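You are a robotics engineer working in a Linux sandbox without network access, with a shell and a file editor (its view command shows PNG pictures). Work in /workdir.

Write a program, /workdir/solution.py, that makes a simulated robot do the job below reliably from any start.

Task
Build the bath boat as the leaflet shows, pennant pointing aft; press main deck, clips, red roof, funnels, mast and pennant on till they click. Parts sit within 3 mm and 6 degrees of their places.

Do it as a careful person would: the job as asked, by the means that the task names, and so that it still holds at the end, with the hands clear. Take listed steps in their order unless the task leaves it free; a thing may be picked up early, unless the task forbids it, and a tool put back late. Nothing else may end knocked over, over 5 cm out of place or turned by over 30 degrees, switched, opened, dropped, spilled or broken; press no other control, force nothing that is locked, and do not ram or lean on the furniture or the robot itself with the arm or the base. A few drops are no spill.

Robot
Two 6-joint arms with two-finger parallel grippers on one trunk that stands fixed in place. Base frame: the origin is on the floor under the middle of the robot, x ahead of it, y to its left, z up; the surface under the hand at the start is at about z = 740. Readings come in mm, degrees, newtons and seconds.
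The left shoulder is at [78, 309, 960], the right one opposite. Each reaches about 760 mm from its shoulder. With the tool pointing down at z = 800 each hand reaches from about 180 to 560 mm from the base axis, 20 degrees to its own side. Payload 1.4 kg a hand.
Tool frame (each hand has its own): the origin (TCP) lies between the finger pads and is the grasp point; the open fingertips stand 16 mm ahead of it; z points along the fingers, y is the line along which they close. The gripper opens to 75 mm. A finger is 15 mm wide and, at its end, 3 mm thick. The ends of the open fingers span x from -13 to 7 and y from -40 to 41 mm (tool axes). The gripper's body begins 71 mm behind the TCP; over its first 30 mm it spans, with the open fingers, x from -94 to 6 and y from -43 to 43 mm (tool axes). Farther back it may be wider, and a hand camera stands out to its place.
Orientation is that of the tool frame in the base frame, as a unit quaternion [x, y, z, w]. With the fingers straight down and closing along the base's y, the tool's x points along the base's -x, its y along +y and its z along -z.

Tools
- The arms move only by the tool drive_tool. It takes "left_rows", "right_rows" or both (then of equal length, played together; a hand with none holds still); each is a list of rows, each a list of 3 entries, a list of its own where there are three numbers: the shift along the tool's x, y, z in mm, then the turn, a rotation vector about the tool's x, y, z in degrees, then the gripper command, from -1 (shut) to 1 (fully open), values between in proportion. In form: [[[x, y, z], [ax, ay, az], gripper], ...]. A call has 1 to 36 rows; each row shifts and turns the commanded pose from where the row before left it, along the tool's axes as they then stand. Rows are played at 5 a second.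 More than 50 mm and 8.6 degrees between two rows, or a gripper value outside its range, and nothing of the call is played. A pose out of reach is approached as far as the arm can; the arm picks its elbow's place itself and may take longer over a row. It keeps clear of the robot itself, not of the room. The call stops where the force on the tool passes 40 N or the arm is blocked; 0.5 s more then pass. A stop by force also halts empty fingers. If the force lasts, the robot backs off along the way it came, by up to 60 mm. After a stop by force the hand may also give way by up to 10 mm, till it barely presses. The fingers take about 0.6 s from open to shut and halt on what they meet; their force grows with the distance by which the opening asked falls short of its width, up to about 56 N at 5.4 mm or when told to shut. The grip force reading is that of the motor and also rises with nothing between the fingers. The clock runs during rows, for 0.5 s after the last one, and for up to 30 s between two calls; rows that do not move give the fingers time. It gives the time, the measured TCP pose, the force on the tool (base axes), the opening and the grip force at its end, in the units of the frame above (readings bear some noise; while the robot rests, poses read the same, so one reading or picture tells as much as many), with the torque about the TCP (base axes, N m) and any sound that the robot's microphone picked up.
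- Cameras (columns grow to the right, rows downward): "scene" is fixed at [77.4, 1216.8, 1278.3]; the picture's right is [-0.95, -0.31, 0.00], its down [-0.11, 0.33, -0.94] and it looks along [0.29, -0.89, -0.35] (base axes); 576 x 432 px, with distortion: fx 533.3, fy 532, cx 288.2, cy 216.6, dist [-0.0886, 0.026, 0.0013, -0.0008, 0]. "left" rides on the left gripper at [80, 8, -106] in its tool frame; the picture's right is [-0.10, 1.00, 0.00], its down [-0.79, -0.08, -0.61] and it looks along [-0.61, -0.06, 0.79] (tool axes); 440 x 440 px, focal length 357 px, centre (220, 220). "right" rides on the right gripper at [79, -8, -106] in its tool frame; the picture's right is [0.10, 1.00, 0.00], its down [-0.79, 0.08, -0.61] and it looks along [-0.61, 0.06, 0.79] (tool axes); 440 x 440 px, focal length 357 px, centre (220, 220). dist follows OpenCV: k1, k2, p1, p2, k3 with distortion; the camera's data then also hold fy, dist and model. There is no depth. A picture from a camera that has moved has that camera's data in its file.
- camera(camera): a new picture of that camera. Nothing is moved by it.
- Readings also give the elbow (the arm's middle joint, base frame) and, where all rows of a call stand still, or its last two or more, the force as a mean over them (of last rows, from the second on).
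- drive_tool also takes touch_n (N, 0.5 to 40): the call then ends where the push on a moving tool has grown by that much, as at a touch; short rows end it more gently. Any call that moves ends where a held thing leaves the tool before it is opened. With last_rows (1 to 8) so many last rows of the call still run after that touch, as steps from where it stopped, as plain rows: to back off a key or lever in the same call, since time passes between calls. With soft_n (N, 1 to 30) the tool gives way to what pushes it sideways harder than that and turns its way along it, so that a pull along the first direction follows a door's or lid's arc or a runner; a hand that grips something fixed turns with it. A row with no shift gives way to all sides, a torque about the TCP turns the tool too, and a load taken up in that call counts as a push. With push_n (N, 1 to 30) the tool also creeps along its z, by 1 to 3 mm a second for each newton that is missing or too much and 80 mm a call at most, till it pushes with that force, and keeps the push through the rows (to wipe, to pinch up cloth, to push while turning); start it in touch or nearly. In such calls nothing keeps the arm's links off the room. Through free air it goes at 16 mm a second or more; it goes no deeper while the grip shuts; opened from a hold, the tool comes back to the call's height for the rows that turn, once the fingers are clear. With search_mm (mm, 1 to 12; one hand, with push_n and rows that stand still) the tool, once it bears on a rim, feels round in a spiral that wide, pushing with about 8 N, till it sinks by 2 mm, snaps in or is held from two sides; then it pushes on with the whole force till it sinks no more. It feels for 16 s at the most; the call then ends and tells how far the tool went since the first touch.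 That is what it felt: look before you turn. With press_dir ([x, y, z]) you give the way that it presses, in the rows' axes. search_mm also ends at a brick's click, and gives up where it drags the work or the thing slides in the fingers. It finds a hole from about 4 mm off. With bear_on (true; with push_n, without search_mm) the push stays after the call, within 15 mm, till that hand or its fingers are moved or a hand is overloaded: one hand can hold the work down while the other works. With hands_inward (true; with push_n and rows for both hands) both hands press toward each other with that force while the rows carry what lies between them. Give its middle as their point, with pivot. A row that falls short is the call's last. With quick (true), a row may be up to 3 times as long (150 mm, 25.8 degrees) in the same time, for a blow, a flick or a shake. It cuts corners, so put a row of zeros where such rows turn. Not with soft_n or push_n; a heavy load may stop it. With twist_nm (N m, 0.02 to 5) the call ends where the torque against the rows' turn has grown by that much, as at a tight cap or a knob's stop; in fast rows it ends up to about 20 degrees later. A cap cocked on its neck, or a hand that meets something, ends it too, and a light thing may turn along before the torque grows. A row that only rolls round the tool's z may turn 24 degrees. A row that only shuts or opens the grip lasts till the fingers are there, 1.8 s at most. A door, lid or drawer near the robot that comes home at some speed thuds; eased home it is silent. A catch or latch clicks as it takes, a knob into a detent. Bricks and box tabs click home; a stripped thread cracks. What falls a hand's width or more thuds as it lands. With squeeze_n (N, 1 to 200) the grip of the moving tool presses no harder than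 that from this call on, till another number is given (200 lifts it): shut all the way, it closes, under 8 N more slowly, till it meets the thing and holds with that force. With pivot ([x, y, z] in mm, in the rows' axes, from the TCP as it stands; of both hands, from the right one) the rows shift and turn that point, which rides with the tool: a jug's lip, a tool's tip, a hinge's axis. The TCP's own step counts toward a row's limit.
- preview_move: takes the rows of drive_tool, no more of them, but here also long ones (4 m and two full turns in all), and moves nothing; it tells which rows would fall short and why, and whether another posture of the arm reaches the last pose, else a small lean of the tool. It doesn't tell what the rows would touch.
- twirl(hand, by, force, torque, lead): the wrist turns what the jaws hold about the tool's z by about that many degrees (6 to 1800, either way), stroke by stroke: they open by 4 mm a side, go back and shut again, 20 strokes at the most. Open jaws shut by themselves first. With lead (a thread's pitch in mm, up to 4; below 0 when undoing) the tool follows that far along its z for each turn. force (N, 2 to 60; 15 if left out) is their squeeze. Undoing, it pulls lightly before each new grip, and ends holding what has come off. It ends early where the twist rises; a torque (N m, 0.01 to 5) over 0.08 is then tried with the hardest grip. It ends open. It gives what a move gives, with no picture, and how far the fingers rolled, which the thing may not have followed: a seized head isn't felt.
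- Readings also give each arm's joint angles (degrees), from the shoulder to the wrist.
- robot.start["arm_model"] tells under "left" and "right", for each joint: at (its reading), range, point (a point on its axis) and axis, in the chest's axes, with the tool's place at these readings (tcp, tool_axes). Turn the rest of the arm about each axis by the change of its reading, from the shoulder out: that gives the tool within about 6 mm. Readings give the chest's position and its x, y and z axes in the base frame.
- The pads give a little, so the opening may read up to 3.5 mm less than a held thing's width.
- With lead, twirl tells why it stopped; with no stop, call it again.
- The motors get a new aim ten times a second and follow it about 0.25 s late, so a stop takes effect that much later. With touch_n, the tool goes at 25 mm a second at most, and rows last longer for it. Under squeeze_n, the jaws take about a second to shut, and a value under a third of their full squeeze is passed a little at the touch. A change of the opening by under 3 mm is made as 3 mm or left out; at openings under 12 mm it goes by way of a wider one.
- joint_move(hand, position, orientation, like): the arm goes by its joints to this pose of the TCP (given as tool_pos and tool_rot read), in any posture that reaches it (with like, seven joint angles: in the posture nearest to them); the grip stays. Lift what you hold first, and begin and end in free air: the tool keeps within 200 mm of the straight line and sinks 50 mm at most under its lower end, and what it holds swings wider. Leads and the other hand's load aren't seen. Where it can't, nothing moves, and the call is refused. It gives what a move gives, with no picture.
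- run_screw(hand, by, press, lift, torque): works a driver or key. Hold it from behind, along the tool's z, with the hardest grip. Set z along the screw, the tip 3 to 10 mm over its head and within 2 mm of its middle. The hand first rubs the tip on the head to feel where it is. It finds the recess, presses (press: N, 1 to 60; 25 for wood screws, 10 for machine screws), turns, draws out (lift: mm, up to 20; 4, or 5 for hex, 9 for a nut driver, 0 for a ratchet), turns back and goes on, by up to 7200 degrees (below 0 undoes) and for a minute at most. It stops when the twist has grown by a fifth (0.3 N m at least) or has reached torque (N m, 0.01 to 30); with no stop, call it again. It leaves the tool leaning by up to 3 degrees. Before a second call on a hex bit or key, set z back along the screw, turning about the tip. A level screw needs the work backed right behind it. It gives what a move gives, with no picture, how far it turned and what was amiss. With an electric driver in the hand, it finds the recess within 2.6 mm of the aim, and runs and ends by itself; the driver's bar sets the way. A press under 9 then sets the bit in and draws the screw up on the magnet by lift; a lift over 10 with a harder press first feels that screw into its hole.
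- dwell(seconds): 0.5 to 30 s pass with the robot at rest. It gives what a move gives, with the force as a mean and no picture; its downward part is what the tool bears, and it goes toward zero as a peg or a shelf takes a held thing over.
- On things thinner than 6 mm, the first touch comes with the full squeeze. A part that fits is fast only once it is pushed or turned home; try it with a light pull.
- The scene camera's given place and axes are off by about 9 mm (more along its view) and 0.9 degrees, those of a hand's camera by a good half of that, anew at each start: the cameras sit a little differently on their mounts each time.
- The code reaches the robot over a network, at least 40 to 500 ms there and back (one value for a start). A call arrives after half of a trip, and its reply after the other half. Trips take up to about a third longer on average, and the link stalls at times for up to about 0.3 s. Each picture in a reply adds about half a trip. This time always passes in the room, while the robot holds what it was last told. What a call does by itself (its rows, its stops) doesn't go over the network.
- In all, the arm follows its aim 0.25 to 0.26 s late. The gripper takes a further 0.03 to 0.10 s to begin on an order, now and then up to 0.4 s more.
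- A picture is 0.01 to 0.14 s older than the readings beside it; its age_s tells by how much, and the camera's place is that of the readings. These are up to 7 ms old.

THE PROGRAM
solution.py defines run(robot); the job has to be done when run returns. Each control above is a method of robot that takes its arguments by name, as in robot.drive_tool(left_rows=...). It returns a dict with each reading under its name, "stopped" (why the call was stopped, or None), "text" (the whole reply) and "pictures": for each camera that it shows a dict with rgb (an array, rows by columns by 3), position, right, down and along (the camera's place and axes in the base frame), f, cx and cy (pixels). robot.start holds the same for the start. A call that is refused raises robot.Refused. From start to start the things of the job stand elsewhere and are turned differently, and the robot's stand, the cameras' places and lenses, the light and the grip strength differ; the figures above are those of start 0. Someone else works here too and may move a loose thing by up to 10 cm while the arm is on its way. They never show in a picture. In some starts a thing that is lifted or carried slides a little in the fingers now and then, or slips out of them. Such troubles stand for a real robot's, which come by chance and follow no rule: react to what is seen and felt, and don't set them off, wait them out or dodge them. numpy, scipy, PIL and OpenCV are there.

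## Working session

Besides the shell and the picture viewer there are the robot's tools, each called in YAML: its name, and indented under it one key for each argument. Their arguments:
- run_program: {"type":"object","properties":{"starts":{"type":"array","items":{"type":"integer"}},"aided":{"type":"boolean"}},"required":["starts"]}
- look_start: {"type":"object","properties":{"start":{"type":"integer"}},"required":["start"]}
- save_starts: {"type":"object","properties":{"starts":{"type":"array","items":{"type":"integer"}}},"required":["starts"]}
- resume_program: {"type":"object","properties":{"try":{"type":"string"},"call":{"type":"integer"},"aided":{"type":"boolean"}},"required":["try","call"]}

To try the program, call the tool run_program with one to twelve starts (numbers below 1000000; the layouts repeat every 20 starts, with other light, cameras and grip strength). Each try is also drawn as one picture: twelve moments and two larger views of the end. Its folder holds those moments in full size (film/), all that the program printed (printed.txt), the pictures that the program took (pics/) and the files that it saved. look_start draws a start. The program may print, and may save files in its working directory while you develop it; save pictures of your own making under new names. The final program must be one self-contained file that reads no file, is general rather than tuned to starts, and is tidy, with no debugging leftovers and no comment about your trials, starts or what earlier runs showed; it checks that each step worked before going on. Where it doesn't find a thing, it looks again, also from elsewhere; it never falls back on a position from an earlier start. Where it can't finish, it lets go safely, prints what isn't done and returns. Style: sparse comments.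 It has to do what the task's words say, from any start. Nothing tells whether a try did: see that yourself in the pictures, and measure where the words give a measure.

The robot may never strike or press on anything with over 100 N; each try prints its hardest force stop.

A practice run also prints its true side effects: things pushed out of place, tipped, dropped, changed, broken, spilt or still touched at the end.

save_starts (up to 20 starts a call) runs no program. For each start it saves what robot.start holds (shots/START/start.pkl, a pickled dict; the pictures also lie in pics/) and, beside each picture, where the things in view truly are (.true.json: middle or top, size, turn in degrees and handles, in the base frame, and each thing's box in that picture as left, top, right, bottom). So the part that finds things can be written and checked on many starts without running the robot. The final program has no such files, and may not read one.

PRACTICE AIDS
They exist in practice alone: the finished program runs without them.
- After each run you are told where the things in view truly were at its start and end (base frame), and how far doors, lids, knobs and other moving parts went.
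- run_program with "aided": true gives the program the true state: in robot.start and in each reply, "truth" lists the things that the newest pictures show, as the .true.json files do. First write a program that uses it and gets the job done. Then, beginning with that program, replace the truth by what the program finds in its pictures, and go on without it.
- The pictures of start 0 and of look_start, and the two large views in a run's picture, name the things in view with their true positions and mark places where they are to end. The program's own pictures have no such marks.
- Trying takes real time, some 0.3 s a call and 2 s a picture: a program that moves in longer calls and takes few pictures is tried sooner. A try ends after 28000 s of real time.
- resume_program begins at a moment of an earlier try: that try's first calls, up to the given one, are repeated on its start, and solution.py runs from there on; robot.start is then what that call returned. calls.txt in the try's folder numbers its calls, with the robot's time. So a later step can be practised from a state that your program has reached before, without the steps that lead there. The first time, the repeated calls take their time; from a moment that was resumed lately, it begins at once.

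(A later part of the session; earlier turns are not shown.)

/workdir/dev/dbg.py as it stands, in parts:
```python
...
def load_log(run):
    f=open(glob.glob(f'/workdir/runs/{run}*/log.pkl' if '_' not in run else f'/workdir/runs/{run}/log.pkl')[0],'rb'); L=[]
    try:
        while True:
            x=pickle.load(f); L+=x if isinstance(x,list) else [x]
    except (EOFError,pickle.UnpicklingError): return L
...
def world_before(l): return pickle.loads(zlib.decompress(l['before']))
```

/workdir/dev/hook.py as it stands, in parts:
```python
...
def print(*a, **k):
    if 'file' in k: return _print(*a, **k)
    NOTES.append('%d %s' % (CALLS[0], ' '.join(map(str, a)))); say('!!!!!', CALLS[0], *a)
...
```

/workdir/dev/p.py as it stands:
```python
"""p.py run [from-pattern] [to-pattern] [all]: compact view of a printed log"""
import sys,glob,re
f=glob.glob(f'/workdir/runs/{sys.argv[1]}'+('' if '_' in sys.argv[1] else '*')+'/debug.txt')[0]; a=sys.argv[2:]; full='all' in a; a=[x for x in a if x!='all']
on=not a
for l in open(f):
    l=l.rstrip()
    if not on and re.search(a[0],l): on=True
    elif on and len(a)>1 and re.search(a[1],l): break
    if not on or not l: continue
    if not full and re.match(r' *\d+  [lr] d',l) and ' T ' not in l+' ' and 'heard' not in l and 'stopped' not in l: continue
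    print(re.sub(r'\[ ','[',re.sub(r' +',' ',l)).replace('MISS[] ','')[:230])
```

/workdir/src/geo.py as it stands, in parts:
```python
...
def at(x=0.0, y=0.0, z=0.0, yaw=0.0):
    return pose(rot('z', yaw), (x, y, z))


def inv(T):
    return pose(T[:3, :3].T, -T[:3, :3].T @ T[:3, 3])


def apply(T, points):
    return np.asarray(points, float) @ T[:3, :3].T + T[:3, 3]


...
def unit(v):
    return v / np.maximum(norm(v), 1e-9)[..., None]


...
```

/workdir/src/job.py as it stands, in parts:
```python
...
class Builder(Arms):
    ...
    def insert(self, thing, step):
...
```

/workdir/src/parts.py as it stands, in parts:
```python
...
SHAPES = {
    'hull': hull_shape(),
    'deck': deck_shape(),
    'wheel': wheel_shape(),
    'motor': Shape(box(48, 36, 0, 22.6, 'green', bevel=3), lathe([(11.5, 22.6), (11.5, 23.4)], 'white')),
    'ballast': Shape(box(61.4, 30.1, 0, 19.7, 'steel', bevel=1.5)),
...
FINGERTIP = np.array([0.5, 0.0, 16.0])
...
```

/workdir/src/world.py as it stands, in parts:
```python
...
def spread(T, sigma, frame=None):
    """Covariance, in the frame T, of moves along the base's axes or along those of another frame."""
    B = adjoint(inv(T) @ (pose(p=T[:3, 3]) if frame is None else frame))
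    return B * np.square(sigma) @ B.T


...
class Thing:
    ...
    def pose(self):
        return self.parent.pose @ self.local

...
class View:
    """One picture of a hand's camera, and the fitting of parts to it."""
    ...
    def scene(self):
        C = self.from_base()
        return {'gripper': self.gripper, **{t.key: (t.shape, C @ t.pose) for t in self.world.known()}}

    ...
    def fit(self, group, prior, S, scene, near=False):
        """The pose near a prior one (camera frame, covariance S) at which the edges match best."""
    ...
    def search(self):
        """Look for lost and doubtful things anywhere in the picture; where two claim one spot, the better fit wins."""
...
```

```bash
cd /workdir; export OMP_NUM_THREADS=1 OPENBLAS_NUM_THREADS=1; python3 dev/p.py 023_start3 "===== pennant" "Trouble" | cut -c1-230 | head -90
```

```text
===== pennant call 551 t 692.8
 grasp pennant 18 right yaw 76 pitch 10 spin 0 at [0. 0. 4.] gap 2.3 cost 4.3 thing [494.4 -314.4 744.1] -89.3 tilt 0 0.1s
 553 LOOK#157 r penna:88 crown:91 crown:90 0.2s
 556 LOOK#158 r penna:74 crown:89 crown:99 0.2s
 560 LOOK#159 r penna:75 hull:74 crown:81 slip[-2.2 0.2 0.6 0. -0.9 -0.8] 0.3s
 562 LOOK#160 r penna:70 hull:78 deck:71 sun:71 roof:77 wheel:78 funne:87 funne:81 mast:83 orang:81 green:73 rel [-2. -1. 45.2 0.1 -0.3 0.5] 0.7s
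 564 LOOK#161 r penna:72 hull:76 deck:69 sun:69 wheel:44 roof:81 funne:84 mast:78 funne:72 orang:77 green:78 rel [1. 0.7 19.8 0. -0.2 -0.2] 0.7s
 570 r d[-0.6 -0. -4. ] e[-0.6 -0. 4. ] F[2 2 9] o12.7 T rel [0.2 0. 10.5 0.2 -0.3 -0.2]
 572 LOOK#162 r penna:69 hull:79 deck:70 sun:71 wheel:58 roof:78 funne:86 mast:83 funne:75 orang:80 green:82 rel [1.3 0.3 17.7 -0. -0.3 -0.2] 0.7s
 577 r d[-0.3 -0.5 -5.1] e[-0.2 -0.6 3.2] F[1 1 9] o12.7 T rel [0.5 -0.3 9.8 0.2 0. -0.2]
 579 LOOK#163 r penna:70 hull:78 deck:71 sun:80 wheel:53 roof:78 funne:86 mast:85 funne:78 orang:78 green:88 rel [1.6 -0.2 16.9 -0. -0.1 -0.2] 0.8s
 585 r d[0.7 -0.1 -4.6] e[0.7 -0.1 3.2] F[2 1 8] o12.7 T rel [-0.4 0.3 9.8 0.1 0. -0.2]
 587 LOOK#164 r penna:71 hull:77 deck:70 sun:78 wheel:58 roof:82 funne:88 mast:80 funne:76 orang:78 green:80 rel [-0.3 1.2 17.8 -0.1 0.1 0.1] 0.7s
 591 r d[-0.1 -0.3 -5. ] e[-0.1 -0.3 3.4] F[2 1 8] o12.7 T rel [1. 0.5 10. 0.1 0.3 -0. ]
 593 LOOK#165 r penna:72 hull:75 deck:67 sun:74 wheel:68 roof:79 funne:85 mast:84 funne:75 orang:77 green:78 rel [1.8 0.5 18.4 -0. 0.2 0.1] 0.7s
 599 r d[-0.2 0. -5.4] e[-0.2 -0. 2.8] F[-1 -1 8] o12.7 T rel [-0.7 -1.2 9.4 -0. 0.4 0.1]
 601 LOOK#166 r penna:72 hull:77 deck:70 sun:69 wheel:63 roof:79 funne:85 mast:82 funne:75 orang:77 green:85 rel [2. -0.5 17.1 0.1 -0.2 -0.1] 0.7s
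 606 r d[-0.4 -0.6 -4.7] e[-0.3 -0.7 3.3] F[3 2 9] o12.7 T rel [-0.5 0.5 9.8 0.3 -0. -0. ]
 608 LOOK#167 r penna:70 hull:78 deck:71 sun:79 wheel:51 roof:78 funne:86 mast:80 funne:74 orang:79 green:83 rel [0.2 1. 18.2 0.1 -0.1 -0. ] 0.7s
 614 r d[-0.9 0.3 -5.9] e[-0.8 0.2 2.9] F[2 2 10] o12.7 T rel [0.5 -0.3 9.5 0.3 0.1 0. ]
 616 LOOK#168 r penna:71 hull:76 deck:60 sun:76 wheel:56 roof:80 funne:86 mast:82 funne:74 orang:76 green:86 rel [1.7 -0.7 17.6 -0.3 -0.4 -0. ] 0.8s
 622 r d[-0.2 -0.7 -5. ] e[-0.2 -0.7 3.2] F[2 2 8] o12.7 T rel [-0.7 -0.4 9.7 -0.2 0.1 -0.1]
 625 LOOK#169 r penna:79 hull:84 deck:78 mast:87 0.4s
 630 r d[-0.1 0.3 -10.5] e[-0.4 -0.1 5.9] F[-4 1 15] o12.7 T
 631 r d[-0.5 0.6 -7.2] e F[-1 0 5] o27.8 T
```

```bash
cd /workdir; export OMP_NUM_THREADS=1 OPENBLAS_NUM_THREADS=1; python3 dev/p.py 023_start2 "===== pennant" "PLACED" | cut -c1-230 | head -60; python3 dev/p.py 023_start6 "===== pennant" "PLACED" | cut -c1-230 | head -60
```

```text
===== pennant call 581 t 739.9
 grasp pennant 18 right yaw 75 pitch 10 spin 0 at [0. 0. 4.] gap 2.3 cost 4.3 thing [492. -321.6 744.3] -90.0 tilt 0 0.1s
 583 LOOK#166 r penna:86 crown:91 crown:90 0.2s
 586 LOOK#167 r penna:74 crown:90 0.2s
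 590 LOOK#168 r penna:74 hull:77 slip[-1.5 0.2 1.4 -0.3 -0.8 -1. ] 0.4s
 592 LOOK#169 r penna:70 hull:77 deck:68 sun:52 roof:74 wheel:69 funne:83 funne:75 mast:77 orang:75 blue:60 green:56 slip[-0.4 0. 0.6 0.1 0.2 0.3] rel [-2.3 0.6 46.1 -0.1 -0.1 -0.6] 0.9s
 594 LOOK#170 r penna:65 hull:77 deck:69 sun:59 roof:78 funne:84 mast:76 funne:72 orang:80 green:72 rel [1.3 -0.2 19.9 0.3 -0.2 -0.3] 0.7s
 597 r d[0.6 -0.6 -5.2] e[0.6 -0.7 3.4] F[0 0 7] o12.8 T rel [0.5 0.6 10. 0.2 -0.3 -0.3]
 599 LOOK#171 r penna:66 hull:80 deck:63 sun:73 roof:74 funne:81 mast:76 funne:74 orang:78 green:77 rel [0.9 -0.4 16.8 0.3 0.2 -0.2] 0.7s
 602 r d[0.2 0.6 -5.5] e[0.1 0.6 2.9] F[-1 -1 6] o12.8 T rel [-0.4 0.2 9.5 0.2 0.1 -0.1]
 604 LOOK#172 r penna:62 hull:78 deck:71 sun:71 roof:76 funne:83 mast:75 funne:70 orang:79 green:66 rel [0.5 -0.1 18.4 0.3 0. -0.3] 0.8s
 608 r d[-0.7 1.2 -5.5] e[-0.6 1. 3. ] F[2 1 9] o12.8 T rel [-1.7 -0.7 9.5 -0. -0.2 -0.1]
 610 LOOK#173 r penna:61 hull:80 deck:67 sun:67 roof:75 wheel:66 funne:82 mast:74 funne:65 orang:76 green:75 rel [-1.2 -1.5 18.3 0.1 0.3 -0.1] 0.7s
 616 r d[0.2 0.6 -5. ] e[0.1 0.5 2.9] F[2 2 7] o12.8 T rel [0. 0.9 9.5 0.4 0.4 -0.2]
 618 LOOK#174 r penna:64 hull:75 deck:64 sun:69 roof:76 wheel:54 funne:85 mast:78 funne:75 orang:78 green:74 rel [0.5 -0. 19.1 -0.1 -0. 0.3] 0.7s
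 623 r d[0.6 0.2 -5.7] e[0.6 0.1 2.9] F[1 0 7] o12.8 T rel [-0.7 -0.3 9.5 0.1 0.1 0.3]
 625 LOOK#175 r penna:68 hull:79 deck:71 sun:73 roof:76 wheel:53 funne:84 mast:80 funne:72 orang:77 green:74 rel [0. -1.5 17.5 -0. 0.1 -0.1] 0.7s
 629 r d[1.2 0.6 -7.8] e[1.2 0.5 1.4] F[1 1 4] o12.8 T rel [-1.3 1.9 8. 0.1 0.2 -0.2]
 630 r d[-0. 0.2 -10.1] e[1.2 0.8 0.8] F[0 1 2] o12.8 T rel [-1.6 2. -2.1 0.1 0.4 -0.4]
 631 LOOK#176 r penna:61 hull:74 deck:54 sun:69 wheel:72 funne:83 mast:80 roof:72 funne:71 orang:72 green:80 rel [-2.3 0.8 -1.5 0.2 0.5 -0.1] 0.7s
 632 r d[0.3 0.1 -0.7] e[3.4 3. 3. ] F[3 3 6] o12.8 T rel [-2.5 1. -2.2 0. 0.6 -0.1]
 633 r d[-0.4 0.6 -1.6] e[4.3 4.4 3.4] F[-2 -1 6] o12.8 T rel [-3. 0.8 -3.8 0.2 0.5 -0.1] {'heard': 'snap'}
 634 r d[0.9 0.5 1.8] e[0.9 2.6 -1.5] F[0 0 -2] o12.8 T rel [-3.6 1.6 -2. 0.1 0.6 -0.1]
 635 r d[-0.8 -0.8 0.7] e F[-1 -1 -1] o27.8 T
 638 LOOK#177 r hull:78 deck:69 sun:52 wheel:84 roof:81 wheel:50 funne:83 mast:81 funne:77 penna:74 orang:73 blue:66 green:75 own[-0.1 0. -0.1 -0.2 0.3 -0.2] 0.9s
===== pennant call 579 t 814.4
 grasp pennant 18 right yaw 78 pitch 10 spin 0 at [0. 0. 4.] gap 2.3 cost 4.3 thing [510.9 -320.3 744.3] -87.0 tilt 0 0.1s
 581 LOOK#174 r penna:82 crown:92 crown:88 0.2s
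 584 LOOK#175 r penna:79 crown:92 0.2s
 588 LOOK#176 r penna:75 hull:92 slip[0.4 0. 0.4 0. -0.7 -0.3] 0.3s
 590 LOOK#177 r penna:68 hull:75 deck:66 sun:78 cabin:53 roof:69 wheel:83 funne:88 mast:79 funne:78 orang:79 blue:65 green:88 rel [-1. -0.8 47. 0.4 0.4 -0. ] 0.8s
 592 LOOK#178 r penna:69 hull:76 deck:66 sun:88 cabin:58 wheel:63 roof:44 mast:75 funne:87 funne:79 orang:78 green:84 rel [0.1 -1.2 18.3 -0.2 0.1 -0.2] 0.8s
 595 r d[1.6 0.8 -7.6] e[1.4 1. 0.6] F[0 1 2] o12.8 T rel [-0.7 1.7 7.3 -0.1 0.4 -0.2]
 596 r d[0.2 0.2 -8.4] e[1.7 1.1 1.8] F[1 1 5] o12.8 T rel [-1. 2. -1. -0.1 0.5 -0.2]
 597 LOOK#179 r penna:72 hull:76 deck:57 sun:75 cabin:59 mast:81 wheel:62 funne:87 roof:44 funne:75 orang:68 rel [-1.7 0.9 -0.8 0. 0.6 -0.2] 0.8s
 598 r d[0.1 -0.4 -1.6] e[2.6 1.4 2.6] F[2 3 9] o12.8 T rel [-1.4 0.9 -2.4 0. 0.8 -0.2] {'heard': 'snap'}
 599 r d[0.6 0.8 1.1] e[1.4 2.1 -0.8] F[3 3 1] o12.8 T rel [-2.2 1.6 -1.3 0.1 0.8 -0.2]
 600 r d[-0. -0.9 0. ] e F[-2 -1 0] o27.8 T
 603 LOOK#180 r hull:70 deck:61 sun:76 wheel:91 roof:75 wheel:72 funne:86 mast:80 funne:76 penna:68 orang:79 blue:70 green:81 own[-0.1 0.3 -0. -0.1 0.2 -0.5] 0.9s
```

```bash
cd /workdir; export OMP_NUM_THREADS=1 OPENBLAS_NUM_THREADS=1; cat dev/v.py; cat dev/refine.py | head -80; python3 dev/v.py 023_start3 158 159 162 163 s=1.5 c=2
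```

```text
"""v.py run looks... [s=size] [c=cols] [z=x,y,half] [raw] : montage of logged looks"""
import sys; sys.path.insert(0,'/workdir/src'); sys.path.insert(0,'/workdir/dev')
import pickle,glob
from dbg import *
o=dict(x.split('=') if '=' in x else (x,1) for x in sys.argv[2:] if not x[0].isdigit()); ids=[]
for x in sys.argv[2:]:
    if x[0].isdigit(): ids+=list(range(int(x.split('-')[0]),int(x.split('-')[-1])+1))
L=load_log(sys.argv[1]); ims=[]
crop=tuple(map(int,o['z'].split(','))) if 'z' in o else None
for i in ids:
    l=L[i]; rgb=cv2.imdecode(l['rgb'],1); scene={}
    if 'C' in l and 'raw' not in o: scene={'gripper':(gripper_shape(l['opening']),inv(l['mount'])),**{k:(SHAPES[kind],inv(l['C'])@T) for k,(kind,T) in l['things'].items()}}
    size=int(o.get('s',380)); im=draw_scene(scene,rgb,max(1,round(size/(2*crop[2] if crop else 440))),l.get('seen',()),l.get('missed',()),crop)
    im=cv2.resize(im,(size,size),interpolation=cv2.INTER_AREA); cv2.putText(im,str(i),(4,18),0,.6,(255,255,0),2); ims.append(im)
montage(ims,int(o.get('c',4)),'/tmp/m.png')
"""refine.py kind run... : fits the numeric literals of one shape in src/parts.py to logged looks (prints suggestions)"""
import sys; sys.path.insert(0,'/workdir/src'); sys.path.insert(0,'/workdir/dev')
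import pickle,glob,ast,re
from dbg import *
import parts
kind=sys.argv[1]; runs=[a for a in sys.argv[2:] if '=' not in a]; opt=dict(a.split('=') for a in sys.argv[2:] if '=' in a)
src=open('/workdir/src/parts.py').read(); tree=ast.parse(src)
D=next(n for n in tree.body if isinstance(n,ast.Assign) and getattr(n.targets[0],'id','')=='SHAPES').value
expr=next(v for k,v in zip(D.keys,D.values) if k.value==kind)
fn=next((n for n in tree.body if isinstance(n,ast.FunctionDef) and isinstance(expr,ast.Call) and getattr(expr.func,'id','')==n.name),None)
node=fn or expr
lits=[n for n in ast.walk(node) if isinstance(n,ast.Constant) and type(n.value) in (int,float) and n.value!=0]
lits.sort(key=lambda n:(n.lineno,n.col_offset))
def build():
    ns=dict(vars(parts))
    if fn: exec(compile(ast.fix_missing_locations(ast.Module([fn],[])),'x','exec'),ns)
    return eval(compile(ast.Expression(expr),'x','eval'),ns)
S0=build(); groups={}
for n in lits:
    v=n.value; n.value=v+0.01
    try:
        S=build(); ok=S.V.shape==S0.V.shape and (np.abs(S.V-S0.V).max()<0.025 and np.abs(S.V-S0.V).max()>0.002 or np.abs(S.bevel-S0.bevel).max()>0)
    except Exception: ok=False
    n.value=v
    if ok: groups.setdefault(v,[]).append(n)
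G=list(groups.values()); x0=np.array(list(groups),float); x=x0.copy()
def shape_at(x):
    for g,v in zip(G,x):
        for n in g: n.value=float(v)
    return build()
looks=[]
for r in runs:
    for i,l in enumerate(load_log(r)):
        if 'C' not in l: continue
        for k,(kd,T) in l['things'].items():
            if kd==kind or (kind.endswith('sailor') and kd.endswith('sailor') and 0):
                X=apply(inv(l['C'])@T,S0.skin[::20]); vis=in_frame(project(X))&(X[:,2]>30)
                if vis.mean()>(0.25 if S0.radius>100 else 0.8) and X[vis,2].mean()<float(opt.get('far',260)): looks.append((r,i,l,k))
rng=np.random.default_rng(0); looks=[looks[i] for i in sorted(rng.permutation(len(looks))[:int(opt.get('n',45))])]
views=[]
for r,i,l,k in looks:
    W=World(); h=W.hands[l['side']]; h.read=h.pose=l['C']@inv(l['mount']); h.mount=l['mount']; h.opening=l['opening']; h.warmth=np.full(30000,l['warmth'])
    v=View(W,h,cv2.imdecode(l['rgb'],1)); v.picture.like=v.picture.like.astype(np.float16); scene={'gripper':v.gripper,**{q:(SHAPES[kd],inv(l['C'])@T) for q,(kd,T) in l['things'].items()}}
    views.append([v,scene,k,scene[k][1],scene[k][1],(r,i)])
prior=np.diag(np.array([1.5,1.5,1.5,.7,.7,.7])**2); sig=float(opt.get('sig',1.0))
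for it in range(int(opt.get('it',4))):
    S=shape_at(x); dS=[shape_at(x+0.02*e) for e in np.eye(len(x))]
    Hs=np.eye(len(x))/sig**2; gs=(x0-x)/sig**2; scores=[]; th=Thing(kind,'',0); th.shape=S
    for V in views:
        v,scene,k,T0,_,_=V; th.key=k; f=v.fit([th],T0,prior,scene); V[4]=T=f.T; V.append(f.score) if len(V)==6 else V.__setitem__(6,f.score); V[:]=V[:6]; scores.append(f.score)
        if f.score<0.33: continue
        s=v.edges([th],T,scene); X=apply(T,s['P']); reach=(5,4,3,2,2,2)[it]
        off,st=v.picture.match(s,project(X),reach); w=edge_weight(off,st,reach); w*=min(1,150/len(w))
        Gm=np.c_[s['n'],-(s['n']*X[:,:2]).sum(1)/X[:,2]]*FOCAL/X[:,2:]@T[:3,:3]; t=s['t'][:,None]; e=s['e']
        bev=(s['P']-s['sharp'])/np.maximum(S.bevel[e],1e-6)[:,None]
        Js=np.array([(Gm*(((q.V-S.V)[S.a[e]]*(1-t)+(q.V-S.V)[S.b[e]]*t)+bev*(q.bevel-S.bevel)[e][:,None])).sum(1)/0.02 for q in dS]).T
        Jp=np.c_[Gm,np.radians(np.cross(s['P'],Gm)),s['n'],s['outline']]
        A=Jp.T@(Jp*w[:,None])+np.diag(np.r_[1/np.diag(prior),40,40,12]); B=Js.T@(Jp*w[:,None]); gp=Jp.T@(w*off)+np.r_[untwist(inv(T)@T0)/np.diag(prior),0,0,0]
        Hs+=Js.T@(Js*w[:,None])-B@np.linalg.solve(A,B.T); gs+=Js.T@(w*off)-B@np.linalg.solve(A,gp)
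    x=x+np.linalg.solve(Hs,gs); print('scores',len(scores),np.percentile(scores,[10,50,90]).round(2))
sd=np.sqrt(np.diag(np.linalg.inv(Hs)))
print(kind,'  '.join('%g>%.1f%s'%(a,b,'?' if d>.4 else '') for a,b,d in zip(x0,x,sd)))
order=np.argsort([-np.ptp(np.clip(project(apply(V[4],S.V)),0,440),axis=0).prod() for V in views]); ims=[]
for j in order[np.linspace(0,len(order)*.7,int(opt.get('show',6))).astype(int)]:
    v,scene,k,T0,T,(r,i)=views[j]; uv=439-np.clip(project(apply(T,S.V)),0,439); c=((uv.min(0)+uv.max(0))/2).astype(int); half=int(min(np.ptp(uv,axis=0).max()/2+8,220)); sc=max(1,round(300/half))
    im=draw_scene({**scene,k:(S,T)},(v.picture.image**(1/GAMMA)*255).astype(np.uint8),sc,[k],crop=(c[0],c[1],half)); im=cv2.resize(im,(600,600),interpolation=cv2.INTER_AREA); cv2.putText(im,f'{r} {i} {scores[j]:.2f}',(4,18),0,.6,(255,255,0),2); ims.append(im)
montage(ims,3,opt.get('out','/tmp/m.png'))
if 'write' in opt:
    lines=src.split('\n'); edits=[(n,v) for g,v,d in zip(G,x,sd) if d<=.4 for n in g]
    for n,v in sorted(edits,key=lambda e:(-e[0].lineno,-e[0].col_offset)):
        l=lines[n.lineno-1]; lines[n.lineno-1]=l[:n.col_offset]+'%g'%round(v,1)+l[n.end_col_offset:]
    open('/workdir/src/parts.py','w').write('\n'.join(lines))Traceback (most recent call last):
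  File "/workdir/dev/v.py", line 13, in <module>
    size=int(o.get('s',380)); im=draw_scene(scene,rgb,max(1,round(size/(2*crop[2] if crop else 440))),l.get('seen',()),l.get('missed',()),crop)
ValueError: invalid literal for int() with base 10: '1.5'
```

View /tmp/m.png

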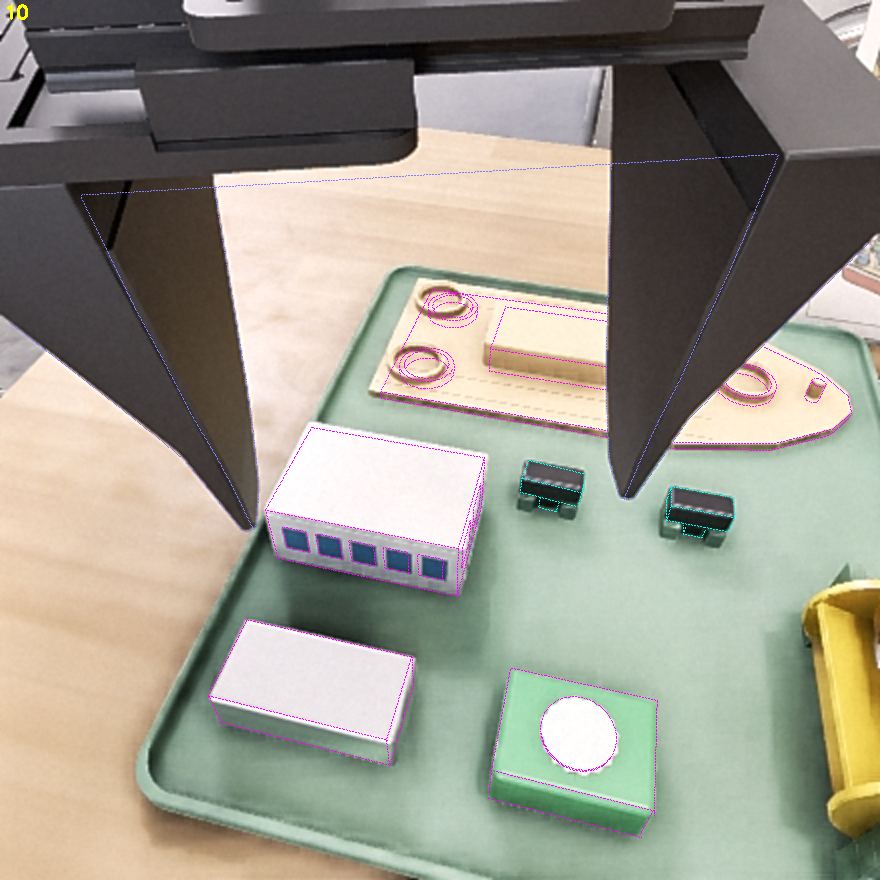

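```bash
cd /workdir; export OMP_NUM_THREADS=1 OPENBLAS_NUM_THREADS=1; python3 dev/v.py 023_start3 158 159 162 163 s=600 c=2 z=230,260,100
```

```text
(no output)
```

View /tmp/m.png

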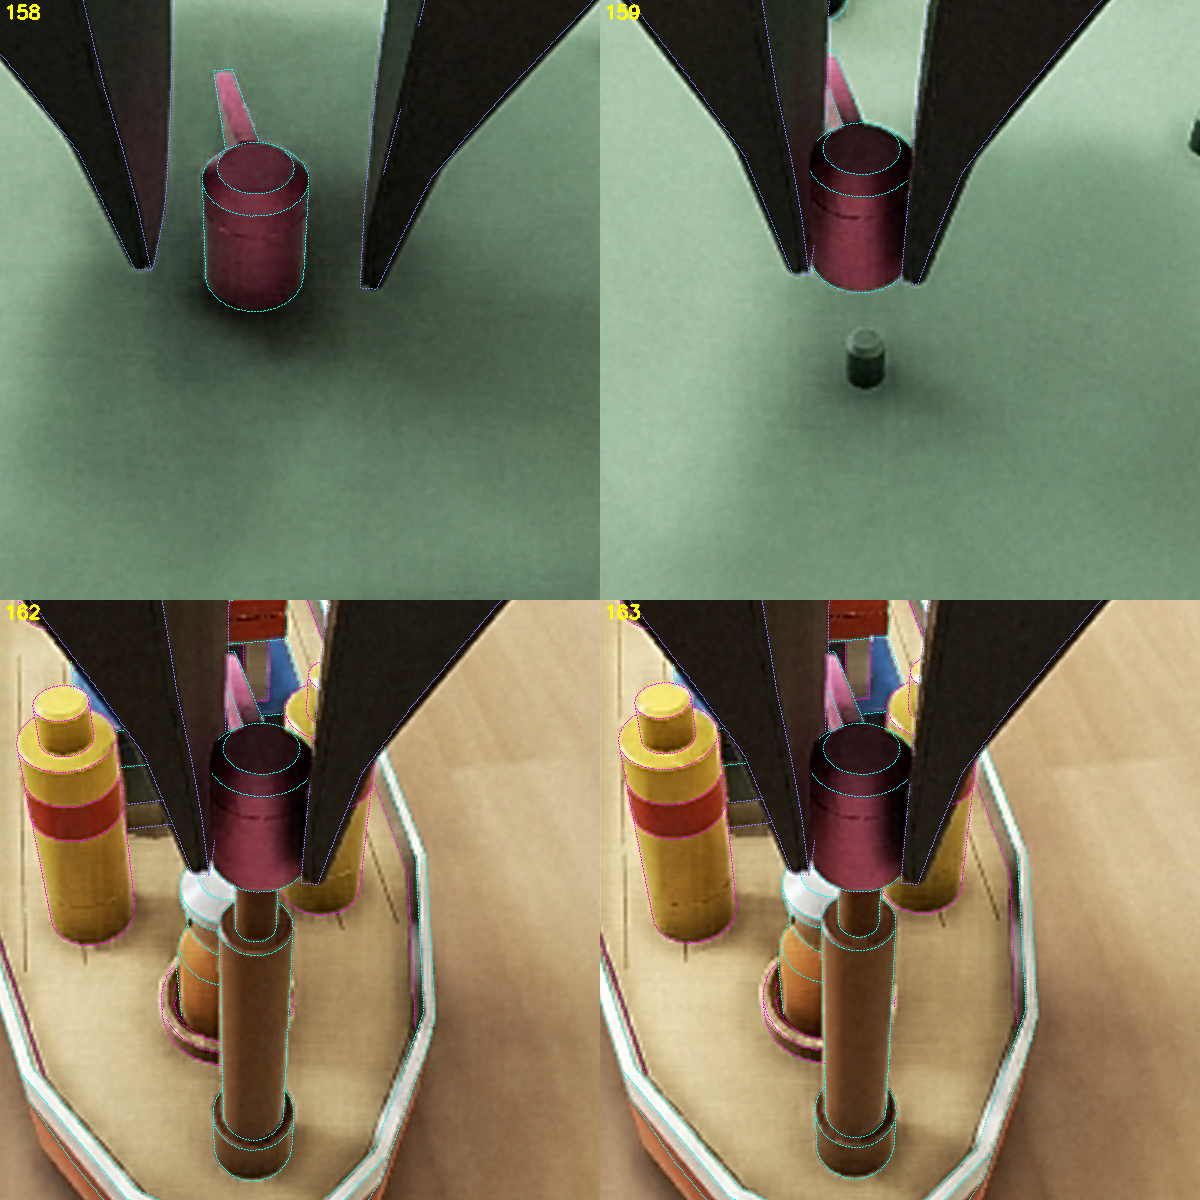

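```bash
cd /workdir; export OMP_NUM_THREADS=1 OPENBLAS_NUM_THREADS=1; cat > dev/ts.py <<'E'
"""ts.py RUNS : per step: probes needed, in-hand slips summed, rel pose at the seated look"""
import sys,re,glob,collections
import numpy as np
np.set_printoptions(precision=1,suppress=True,linewidth=200,sign=' ')
R=collections.defaultdict(list)
for pat in sys.argv[1:]:
  for d in sorted(glob.glob('/workdir/runs/%s*'%pat)):
    try: L=open(d+'/debug.txt').read().split('===== ')[1:]
    except Exception: continue
    for blk in L:
        name=blk.split(' call')[0]; rel=None; slip=np.zeros(6); n=0; prev=''; blocked=[]
        g=re.search(r'grasp \S+( \S+)? \d+ (\w+) yaw (\S+) pitch (\S+)',blk)
        for l in blk.split('\n'):
            m=re.search(r'slip\[(.*?)\]',l)
            if m: slip+=np.array(m.group(1).split(),float)
            m=re.search(r'rel \[(.*?)\]',l)
            if m:
                v=np.array(m.group(1).split(),float)
                if 'LOOK' in l and v[2]<6: rel=v
                if ' T ' in l and ' T ' not in prev: n+=1; blocked.append(v[2])
            prev=l
        R[name].append((d[-10:],g and g.group(2)[0]+' %4s %3s'%(g.group(3),g.group(4)),n,slip[[0,2,4]],rel,np.array(blocked[:-1])[:4],'PLACED' in blk))
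import os
only=os.environ.get('ONLY')
for k,v in R.items():
    if only and not re.search(only,k): continue
    rel=np.array([x[4] for x in v if x[4] is not None and x[6]]); sl=np.array([x[3] for x in v])
    print('%-17s n%2d probes %s slip %s sd %s seated %s sd %s'%(k,len(v),''.join(str(x[2]) for x in v),sl.mean(0),sl.std(0),rel.mean(0)[:3] if len(rel) else '',rel.std(0)[:3] if len(rel) else ''))
    if only:
        for x in v: print('    ',*x)
E
python3 dev/ts.py 021 022 023
```

```text
motor             n 7 probes 2222222 slip [-0.1  0.1  1.6] sd [ 0.7  0.3  1.5] seated [-0.1  0.2  0.1] sd [ 0.4  0.6  0.4]
ballast           n 7 probes 2222222 slip [-0.1 -0.1 -0.2] sd [ 0.2  0.2  0.4] seated [ 0.6  0.1  0.5] sd [ 0.2  0.3  0.6]
deck              n 7 probes 2222222 slip [ 0.1 -0.  -0. ] sd [ 0.3  0.1  0.1] seated [ 0.6  0.   0.8] sd [ 0.3  0.2  0.2]
wheel             n 7 probes 2222222 slip [ 0.1  0.  -0.1] sd [ 0.3  0.1  0.1] seated [ 0.3  0.2  0.1] sd [ 0.4  0.9  0.2]
port clip         n15 probes 222222222200000 slip [-0.1 -0.2  0.2] sd [ 0.3  0.4  1.8] seated [ 0.   1.3  1.8] sd [ 0.4  1.6  0.5]
starboard clip    n12 probes 881888822222 slip [-0.3 -0.2 -0.4] sd [ 0.4  0.3  0.5] seated [ 0.2 -0.1  1.4] sd [ 0.2  1.   0.2]
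cabin             n 5 probes 22222 slip [ 0.  -0.4  0.1] sd [ 0.6  0.8  0.2] seated [-0.2  0.  -0.4] sd [ 0.3  0.4  0.2]
sun deck          n 5 probes 22222 slip [-0.2 -0.1  0.1] sd [ 0.3  0.1  0.1] seated [-0.1  0.4  0.6] sd [ 0.7  0.4  0.3]
life ring         n 8 probes 00202222 slip [-0.  -0.  -0.1] sd [ 0.1  0.   0.3] seated [ 0.4  0.6 -0.6] sd [ 0.3  0.5  0.4]
wheelhouse        n 5 probes 22223 slip [-0.1 -0.  -0.1] sd [ 0.2  0.1  0.2] seated [-0.4  1.7 -0.3] sd [ 0.5  0.6  0.2]
roof              n 5 probes 22222 slip [ 0.1  0.3  0.3] sd [ 0.2  0.4  0.4] seated [-0.6  1.4  0.7] sd [ 0.1  0.3  0.1]
orange sailor     n 5 probes 22223 slip [ 0.  0.  0.] sd [ 0.  0.  0.] seated [ 0.   0.4 -1.1] sd [ 0.2  0.4  0.2]
green sailor      n 5 probes 34223 slip [-1.9  1.  -1.1] sd [ 1.   0.6  0.6] seated [-1.6  0.7 -0.2] sd [ 0.6  0.1  0.9]
blue sailor       n 5 probes 23222 slip [-1.2  0.6 -0.9] sd [ 0.9  0.5  0.5] seated [-1.   0.7 -0.6] sd [ 0.4  0.1  0.7]
mast              n 5 probes 22222 slip [ 0.  0.  0.] sd [ 0.  0.  0.] seated [-0.2  0.9  0.8] sd [ 0.2  0.2  0.2]
port funnel       n 5 probes 22322 slip [-0.1 -0.  -0.1] sd [ 0.3  0.2  0.2] seated [-1.   0.4  0.9] sd [ 1.   0.2  0.3]
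starboard funnel  n 5 probes 22222 slip [ 0.  0.  0.] sd [ 0.  0.  0.] seated [-0.7  0.8  1.1] sd [ 0.2  0.2  0.2]
pennant           n23 probes 80000007800000088080002 slip [-0.4  0.3 -0.2] sd [ 0.8  0.5  0.4] seated [-2.   0.9 -1.1] sd [ 0.3  0.   0.3]
port crown        n 2 probes 22 slip [-0.1 -0.1  0.7] sd [ 0.1  0.1  0.7] seated [-0.1  0.1  0.1] sd [ 0.4  0.1  0.3]
starboard crown   n 2 probes 22 slip [ 0.  0.  0.] sd [ 0.  0.  0.] seated [ 0.   0.3  0.4] sd [ 0.1  0.1  0.1]
```

```bash
cd /workdir; cat src/vis.py
```

```text
from geo import *

# Hue and its tolerance in degrees, then the ranges of saturation and of value.
PALETTE = {
    'red': (5, 6, 0.68, 1.0, 0.1, 1.0),
    'orange': (27, 6, 0.76, 1.0, 0.25, 1.0),
    'brown': (26, 7, 0.62, 0.78, 0.12, 0.58),
    'skin': (29, 7, 0.5, 0.76, 0.25, 1.0),
    'tan': (47, 14, 0.3, 0.68, 0.42, 1.0),
    'yellow': (47, 8, 0.7, 1.0, 0.2, 1.0),
    'green': (131, 14, 0.47, 0.8, 0.12, 1.0),
    'blue': (213, 11, 0.6, 1.0, 0.12, 1.0),
    'glass': (198, 22, 0.3, 0.9, 0.1, 0.7),
    'pink': (338, 12, 0.48, 0.78, 0.2, 1.0),
    'white': (0, 180, 0.0, 0.25, 0.48, 1.0),
    'steel': (0, 180, 0.0, 0.22, 0.3, 1.0),
    'black': (0, 180, 0.0, 0.4, 0.0, 0.3),
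    'finger': (0, 180, 0.0, 1.0, 0.0, 0.34),
    'tray': (130, 16, 0.24, 0.4, 0.25, 1.0),
}
COLOURS = list(PALETTE)
FOCAL, MIDDLE, SIDE = 356.8, 219.5, 440
GAMMA, DARK = 1.5, 0.12


class Shape:
    """Triangles and edges of a union of solids."""

    def __init__(self, *solids):
        points, tris, edges = [], [], []
        for V, faces, bevel in solids:
            base, sides = sum(map(len, points)), {}
            points.append(V)
            for face, colour in faces:
                normal = unit(np.cross(V[face], np.roll(V[face], -1, 0)).sum(0))
                tris += [(base + np.array([face[0], a, b]), normal, COLOURS.index(colour))
                         for a, b in zip(face[1:], face[2:])]
                for a, b in zip(face, face[1:] + face[:1]):
                    sides[a, b] = normal, colour
            edges += [(base + a, base + b, *sides[a, b], *sides[b, a], bevel) for a, b in sides if a < b]
        self.V = np.vstack(points)
        self.tris, self.normals, self.colours = map(np.array, zip(*tris))
        self.a, self.b, self.n1, c1, self.n2, c2, self.bevel = map(np.array, zip(*edges))
        self.crease = ((self.n1 * self.n2).sum(1) < 0.82) | (c1 != c2)
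        self.centre = (self.V.min(0) + self.V.max(0)) / 2
        self.radius = norm(self.V - self.centre).max()

    @cached_property
    def skin(self):
        """Points spread over the surface, about 3 mm apart."""
        points = []
        for a, b, c in self.V[self.tris]:
            n = int(max(norm(b - a), norm(c - a)) / 2) + 2
            u, v = np.meshgrid(np.linspace(0, 1, n), np.linspace(0, 1, n))
            points.append(a + np.c_[u[u + v < 1.001], v[u + v < 1.001]] @ [b - a, c - a])
        points = np.vstack([self.V] + points)
        return points[np.unique(np.round(points / 2.5), axis=0, return_index=True)[1]]


def project(X):
    return X[..., :2] / np.maximum(X[..., 2:], 1.0) * FOCAL + MIDDLE


def rays(uv):
    return np.concatenate([(uv - MIDDLE) / FOCAL, np.ones_like(uv[..., :1])], -1)


def in_frame(uv, border=4):
    return ((uv >= border) & (uv <= SIDE - 1 - border)).all(-1)


def cast(uv, scene):
    """Depth, normal, colour and owner of the nearest surface at each pixel; scene maps names to (shape, pose)."""
    D = rays(uv)
    depth, normal = np.full(len(D), 1e5), np.zeros((len(D), 3))
    colour, owner = np.full(len(D), -1), np.full(len(D), '', object)
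    for name, (shape, T) in scene.items():
        V = apply(T, shape.V)
        q = project(V)
        near = np.flatnonzero((uv >= q.min(0)).all(1) & (uv <= q.max(0)).all(1) & (depth > V[:, 2].min()))
        if not len(near):
            continue
        N = shape.normals @ T[:3, :3].T
        d = (N * V[shape.tris[:, 0]]).sum(1)
        front = np.flatnonzero(d < 0)
        P = V[shape.tris[front]]
        W, ray = np.cross(P, np.roll(P, -1, 1)).astype(np.float32), D[near].astype(np.float32)
        i, j = np.nonzero((ray @ W[:, 0].T <= 0) & (ray @ W[:, 1].T <= 0) & (ray @ W[:, 2].T <= 0))
        i, j = near[i], front[j]
        z = d[j] / np.minimum((D[i] * N[j]).sum(1), -1e-9)
        order = np.argsort(-z)
        order = order[z[order] < depth[i[order]]]
        i, j = i[order], j[order]
        depth[i], normal[i], colour[i], owner[i] = z[order], N[j], shape.colours[j], name
    return depth, normal, colour, owner


def edge_points(shape, T, step):
    """Points on the outline and the creases: in the part's frame, with their normals in the picture."""
    eye = inv(T)[:3, 3]
    A, B = shape.V[shape.a], shape.V[shape.b]
    ray = unit(eye - (A + B) / 2)
    f1, f2 = (shape.n1 * ray).sum(1), (shape.n2 * ray).sum(1)
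    rim = (f1 > 0) != (f2 > 0)
    a, b = apply(T, A), apply(T, B)
    use = (rim | (shape.crease & (np.minimum(f1, f2) > 0.1))) & (np.minimum(a[:, 2], b[:, 2]) > 15)
    length = np.minimum(norm(project(a) - project(b)), 900) * use
    count = np.diff(np.r_[0, np.round(np.cumsum(length) / step)]).astype(int)
    e = np.repeat(np.arange(len(A)), count)
    t = (np.arange(len(e)) - np.repeat(np.cumsum(count) - count, count) + 0.5) / count[e]
    P = A[e] + t[:, None] * (B - A)[e]
    mid = unit(shape.n1 + shape.n2)[e]
    side = unit(np.cross((B - A)[e], eye - P))
    side *= np.sign((side * mid).sum(1) + 1e-9)[:, None]
    half = np.maximum((mid * shape.n1[e]).sum(1), 0.5)[:, None]
    rounded = P + shape.bevel[e, None] * (np.where(rim[e, None], side, mid) - mid / half)
    return {'P': rounded, 'sharp': P, 'n': unit((side @ T[:3, :3].T)[:, :2]), 'e': e, 't': t}


def pick(table, rows):
    return {key: value[rows] for key, value in table.items()}


def visible_edges(name, scene, up, step=3.0, gap=1.8):
    """The edge points of one thing that show, with what is expected on their two sides."""
    shape, T = scene[name]
    s = edge_points(shape, T, step)
    s = pick(s, in_frame(project(apply(T, s['P']))))
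    X = apply(T, s['sharp'])
    uv = project(X)
    hits = cast(np.vstack([uv, uv - gap * s['n'], uv + gap * s['n']]), scene)
    depth, normal, colour, owner = (h.reshape(3, len(X), *h.shape[1:]) for h in hits)
    ahead = X[:, 2] - depth
    facing = np.abs((normal[0] * unit(X)).sum(1))
    shows = ahead[0] * np.maximum(facing, 0.25) < 0.7
    shows &= ~((owner[1:] != name) & (ahead[1:] > 4)).any(0) & (owner[1:] == name).any(0)
    flat = (colour[1] == colour[2]) & ((normal[1] * normal[2]).sum(1) > 0.9)
    shows &= ~(flat & (depth[2] - depth[1] < 3))
    s.update(inner=colour[1], outer=colour[2], rise=(normal[2] - normal[1]) @ up - flat,
             outline=(owner[1] == name) & (owner[2] != name))
    return pick(s, shows)


def hsv(image):
    """Hue, value, and a saturation that is freed of the camera's tone curve."""
    top, low = image.max(2), image.min(2)
    return cv2.cvtColor(image, cv2.COLOR_RGB2HSV)[..., 0], 1 - (low + 0.02) * (1.2 - top) / (1.2 - low) / (top + 0.02), top


def warmth_of(rgb):
    """Log ratios of red to blue on the pale green trays: their median tells the colour cast."""
    image = cv2.GaussianBlur(rgb.astype(np.float32) / 255, (0, 0), 1.5)[::4, ::4].copy()
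    h, s, v = hsv(image)
    tray = image[(abs(h - 125) < 45) & (abs(s - 0.32) < 0.13) & (abs(v - 0.6) < 0.28)]
    return np.log(tray[:, 0] / tray[:, 2]) + 0.04


def brightness(colours):
    """What a step in colour is measured against; highlights count less, as the camera flattens them."""
    return (norm(colours) + DARK) * np.clip(2.4 - 2 * np.abs(colours.mean(-1)) ** (1 / GAMMA), 0.45, 1)


class Picture:
    def __init__(self, rgb, warmth=0.0):
        image = rgb.astype(np.float32) / 255
        self.image = image ** GAMMA
        image = cv2.GaussianBlur(image, (0, 0), 0.7)
        gains = np.exp(np.float32([-0.5, 0, 0.5]) * np.float32(warmth) * (1 - image.min(2, keepdims=True) ** 10))
        balanced = np.minimum(image * gains, 1)
        h, s, v = hsv(np.where(image > 0.97, balanced.max(2, keepdims=True), balanced))

        def within(x, low, high, soft):
            return np.exp(-0.5 * (np.maximum(np.maximum(low - x, x - high), 0) / soft) ** 2)

        tint = np.array([within(wrap(h - hue), -span, span, 4) * within(s, s0, s1, 0.045)
                         for hue, span, s0, s1, _, _ in PALETTE.values()])
        tint[[COLOURS.index('white'), COLOURS.index('steel')]] *= 1 - 0.8 * tint[-1] * (v > 0.25)
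        self.like = tint * [within(v, v0, v1, 0.06) for *_, v0, v1 in PALETTE.values()]
        shaded = tint * [within(v, v0 / 2, v1, 0.06) for *_, v0, v1 in PALETTE.values()]
        self.maybe = np.maximum(np.maximum(self.like, 0.8 * shaded), 0.7 * within(v, 0, 0.14, 0.05))
        self.maybe[COLOURS.index('steel')].clip(0.6, out=self.maybe[COLOURS.index('steel')])
        soft = cv2.GaussianBlur(self.image, (0, 0), 1.3)
        gx, gy = (cv2.Sobel(soft, cv2.CV_32F, *d) / 4 / brightness(soft)[..., None] for d in ((1, 0), (0, 1)))
        self.tensor = np.stack([(gx * gx).sum(2), 2 * (gx * gy).sum(2), (gy * gy).sum(2)], -1)

    def sides(self, s, inside, outside):
        """How well the colours at these places suit the two sides of each edge."""
        def suits(uv, own, other):
            x, y = np.moveaxis(np.clip(np.round(uv), 0, SIDE - 1).astype(int), -1, 0)
            return np.where(own < 0, 1 - 0.7 * self.like[other, y, x], self.maybe[own, y, x])

        inner, outer = s['inner'][:, None], s['outer'][:, None]
        return (0.2 + 0.8 * suits(inside, inner, outer)) * (0.2 + 0.8 * suits(outside, outer, inner))

    def match(self, s, uv, reach):
        """Offset to the most fitting edge along each normal, and how good that edge is."""
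        k = np.arange(-reach - 2, reach + 2.01, 0.5)
        line = uv[:, None] + k[:, None] * s['n'][:, None]
        across = (s['n'][:, ::-1] * [1, -1])[:, None]
        profile = sum(cv2.remap(self.image, (line + o * across).astype(np.float32), None, cv2.INTER_CUBIC,
                                borderMode=cv2.BORDER_REPLICATE) for o in (-1, 0, 1)) / 3
        change = profile[:, 5:-3] - profile[:, 3:-5]
        slope = norm(change)
        contrast = slope / brightness(profile[:, 4:-4])
        shaded = (s['inner'] == s['outer']) & (np.abs(s['rise']) > 0.5)
        wrong_way = shaded[:, None] & (change.sum(2) * s['rise'][:, None] < 0)
        good = np.minimum(contrast / 0.1, np.sqrt(contrast / 0.1)) * self.sides(s, line[:, :-8], line[:, 8:])
        good *= np.where(wrong_way, 0.3, 1.0)
        k = k[4:-4]
        peak = (slope[:, 1:-1] >= slope[:, :-2]) & (slope[:, 1:-1] > slope[:, 2:])
        score = peak * (good * np.exp(-0.5 * (k / (0.7 * reach)) ** 2))[:, 1:-1]
        i, j = np.arange(len(uv)), score.argmax(1) + 1
        left, top, right = slope[i, j - 1], slope[i, j], slope[i, j + 1]
        fine = np.clip(0.5 * (left - right) / np.minimum(left - 2 * top + right, -1e-6), -1, 1)
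        return k[j] + 0.5 * fine, np.minimum(good[i, j], 1.0) * peak[i, j - 1]

    def agreement(self, s, uv):
        """How well the edges lie over real ones, for many layouts uv[point, layout] at once."""
        x, y = np.moveaxis(np.clip(np.round(uv), 0, SIDE - 1).astype(int), -1, 0)
        nx, ny = s['n'].T
        edge = np.einsum('ijk,ik->ij', self.tensor[y, x], np.c_[nx * nx, nx * ny, ny * ny].astype(np.float32))
        step = 2.5 * s['n'][:, None]
        return (np.minimum(np.sqrt(np.abs(edge)) / 0.12, 1) * self.sides(s, uv - step, uv + step)).mean(0)


def edge_terms(s, T, offset, weight, is_round=False):
    """Normal equations for a small move of a thing in its own frame, allowing for a common bias of its edges."""
    X = apply(T, s['P'])
    G = np.c_[s['n'], -(s['n'] * X[:, :2]).sum(1) / X[:, 2]] * FOCAL / X[:, 2:] @ T[:3, :3]
    J = np.c_[G, np.radians(np.cross(s['P'], G)) * [1, 1, not is_round], s['n'], s['outline']]
    H, g = J.T @ (J * weight[:, None]), J.T @ (weight * offset)
    K = H[:6, 6:] @ np.linalg.inv(H[6:, 6:] + np.diag([40, 40, 12]))
    H, g = H[:6, :6] - K @ H[6:, :6], g[:6] - K @ g[6:]
    limit = np.linalg.inv(np.eye(6) + H * np.repeat([0.1, 0.07], 3) ** 2)
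    return limit @ H, limit @ g


def edge_weight(offset, strength, reach):
    scale = 0.35 * reach
    return 0.3 * (strength / (1 + (offset / scale) ** 2) / scale) ** 2


def silhouette(shape, T, colour=None, shrink=1):
    V = apply(T, shape.V)[shape.tris]
    front = ((shape.normals @ T[:3, :3].T * V[:, 0]).sum(1) < 0) & (V[..., 2].min(1) > 10)
    if colour is not None:
        front &= shape.colours == colour
    mask = np.zeros((SIDE // shrink, SIDE // shrink), np.uint8)
    for corners in np.round(((project(V[front]) + 0.5) / shrink - 0.5) * 8).astype(np.int32):
        cv2.fillConvexPoly(mask, corners, 1, shift=3)
    return mask
```

```bash
cd /workdir; export OMP_NUM_THREADS=1 OPENBLAS_NUM_THREADS=1; cat dev/dbg.py | head -60; cat > dev/td.py <<'E'
"""td.py RUNS : picture-only depth of a held part in its first looks, against the pose it had when gripped"""
import sys; sys.path.insert(0,'/workdir/src'); sys.path.insert(0,'/workdir/dev')
import glob,collections,os
from dbg import *
np.set_printoptions(precision=1,suppress=True,linewidth=200,sign=' ')
R=collections.defaultdict(list)
for pat in sys.argv[1:]:
  for d in sorted(glob.glob('/workdir/runs/%s*'%pat)):
    L=load_log(os.path.basename(d)); prev=[]
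    for i,l in enumerate(L):
        if 'C' not in l: continue
        held=l.get('held',[]); new=[k for k in held if k not in prev]; prev=held
        for k in new:
            W=world_before(l); h=W.hands[l['side']]; t=next(t for t in W.things if t.key==k)
            if t.parent is not h or not (os.environ.get('ONLY','') in k): continue
            t.shape=SHAPES[t.kind]
            v=View(W,h,cv2.imdecode(l['rgb'],1)); prior=inv(h.mount)@t.local; S=spread(t.pose,(3,.3,3,1,3,1),h.pose@at(*FINGERTIP))
            f=v.fit([t],prior,S,v.scene()); p=apply(inv(t.local),FINGERTIP); a=apply(prior,p); b=apply(f.T,p); ray=unit(a); up=np.cross([1,0,0],ray)
            R[t.kind].append([(b-a)@ray,(b-a)@up,f.score*100])
for k,v in R.items():
    v=np.array(v); print('%-14s n%2d along,perp,score %s sd %s'%(k,len(v),np.median(v,0),v.std(0)), v[:12,0])
E
python3 dev/td.py 019 020 021 022 023
```

```text
from job import *
def campose(pic):
    R = np.c_[pic['right'], pic['down'], pic['along']]
    return pose(Rotation.from_matrix(R).as_matrix(), pic['position'])
def draw_scene(scene, rgb, sc=2, seen=(), missed=(), crop=None):
    im = cv2.resize(rgb, None, fx=sc, fy=sc, interpolation=cv2.INTER_CUBIC)
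    for k, (sh, T) in scene.items():
        if k == 'gripper' and sc < 2: continue
        s = visible_edges(k, scene, np.zeros(3), 1.5/sc, 1.0)
        q = np.clip(np.round((project(apply(T, s['P']))+.5)*sc-.5).astype(int), 0, 440*sc-1)
        dark = COLOURS[sh.colours[0]] in ('finger','red','pink','black','brown','blue','orange')
        im[q[:,1], q[:,0]] = (255,0,0) if k in missed and not dark else (255,255,0) if k in missed else ((0,255,255) if dark else (255,0,255)) if k in seen else (128,128,255)
    im = im[::-1, ::-1]
    if crop: x,y,h = crop; x=int(np.clip(x,h,440-h)); y=int(np.clip(y,h,440-h)); im = im[(y-h)*sc:(y+h)*sc, (x-h)*sc:(x+h)*sc]
    return np.ascontiguousarray(im)
def draw(v, rgb, sc=2, crop=None):
    return draw_scene(v.scene(), rgb, sc, [t.key for t in v.seen], [t.key for t in v.missed], crop)
def montage(ims, cols, out, size=None):
    if size: ims = [cv2.resize(np.ascontiguousarray(i), (size,size), interpolation=cv2.INTER_AREA if i.shape[0]>size else cv2.INTER_LINEAR) for i in ims]
    h = max(i.shape[0] for i in ims); w = max(i.shape[1] for i in ims)
    W = np.zeros((h*((len(ims)+cols-1)//cols), w*min(cols,len(ims)), 3), np.uint8)
    for k, i in enumerate(ims): W[k//cols*h:k//cols*h+i.shape[0], k%cols*w:k%cols*w+i.shape[1]] = i
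    cv2.imwrite(out, W[..., ::-1])

import pickle,glob,zlib,sys,types
def load_log(run):
    f=open(glob.glob(f'/workdir/runs/{run}*/log.pkl' if '_' not in run else f'/workdir/runs/{run}/log.pkl')[0],'rb'); L=[]
    try:
        while True:
            x=pickle.load(f); L+=x if isinstance(x,list) else [x]
    except (EOFError,pickle.UnpicklingError): return L
import world as _w
import job as _w
sys.modules["solmod"]=_w
Thing.__setstate__=lambda s,d: s.__dict__.update(d,shape=SHAPES[d['kind']])
def world_before(l): return pickle.loads(zlib.decompress(l['before']))Traceback (most recent call last):
  File "/workdir/dev/td.py", line 9, in <module>
    L=load_log(os.path.basename(d)); prev=[]
  File "/workdir/dev/dbg.py", line 27, in load_log
    f=open(glob.glob(f'/workdir/runs/{run}*/log.pkl' if '_' not in run else f'/workdir/runs/{run}/log.pkl')[0],'rb'); L=[]
           ~~~~~~~~~~~~~~~~~~~~~~~~~~~~~~~~~~~~~~~~~~~~~~~~~~~~~~~~~~~~~~~~~~~~~~~~~~~~~~~~~~~~~~~~~~~~~~~~^^^
IndexError: list index out of range
```

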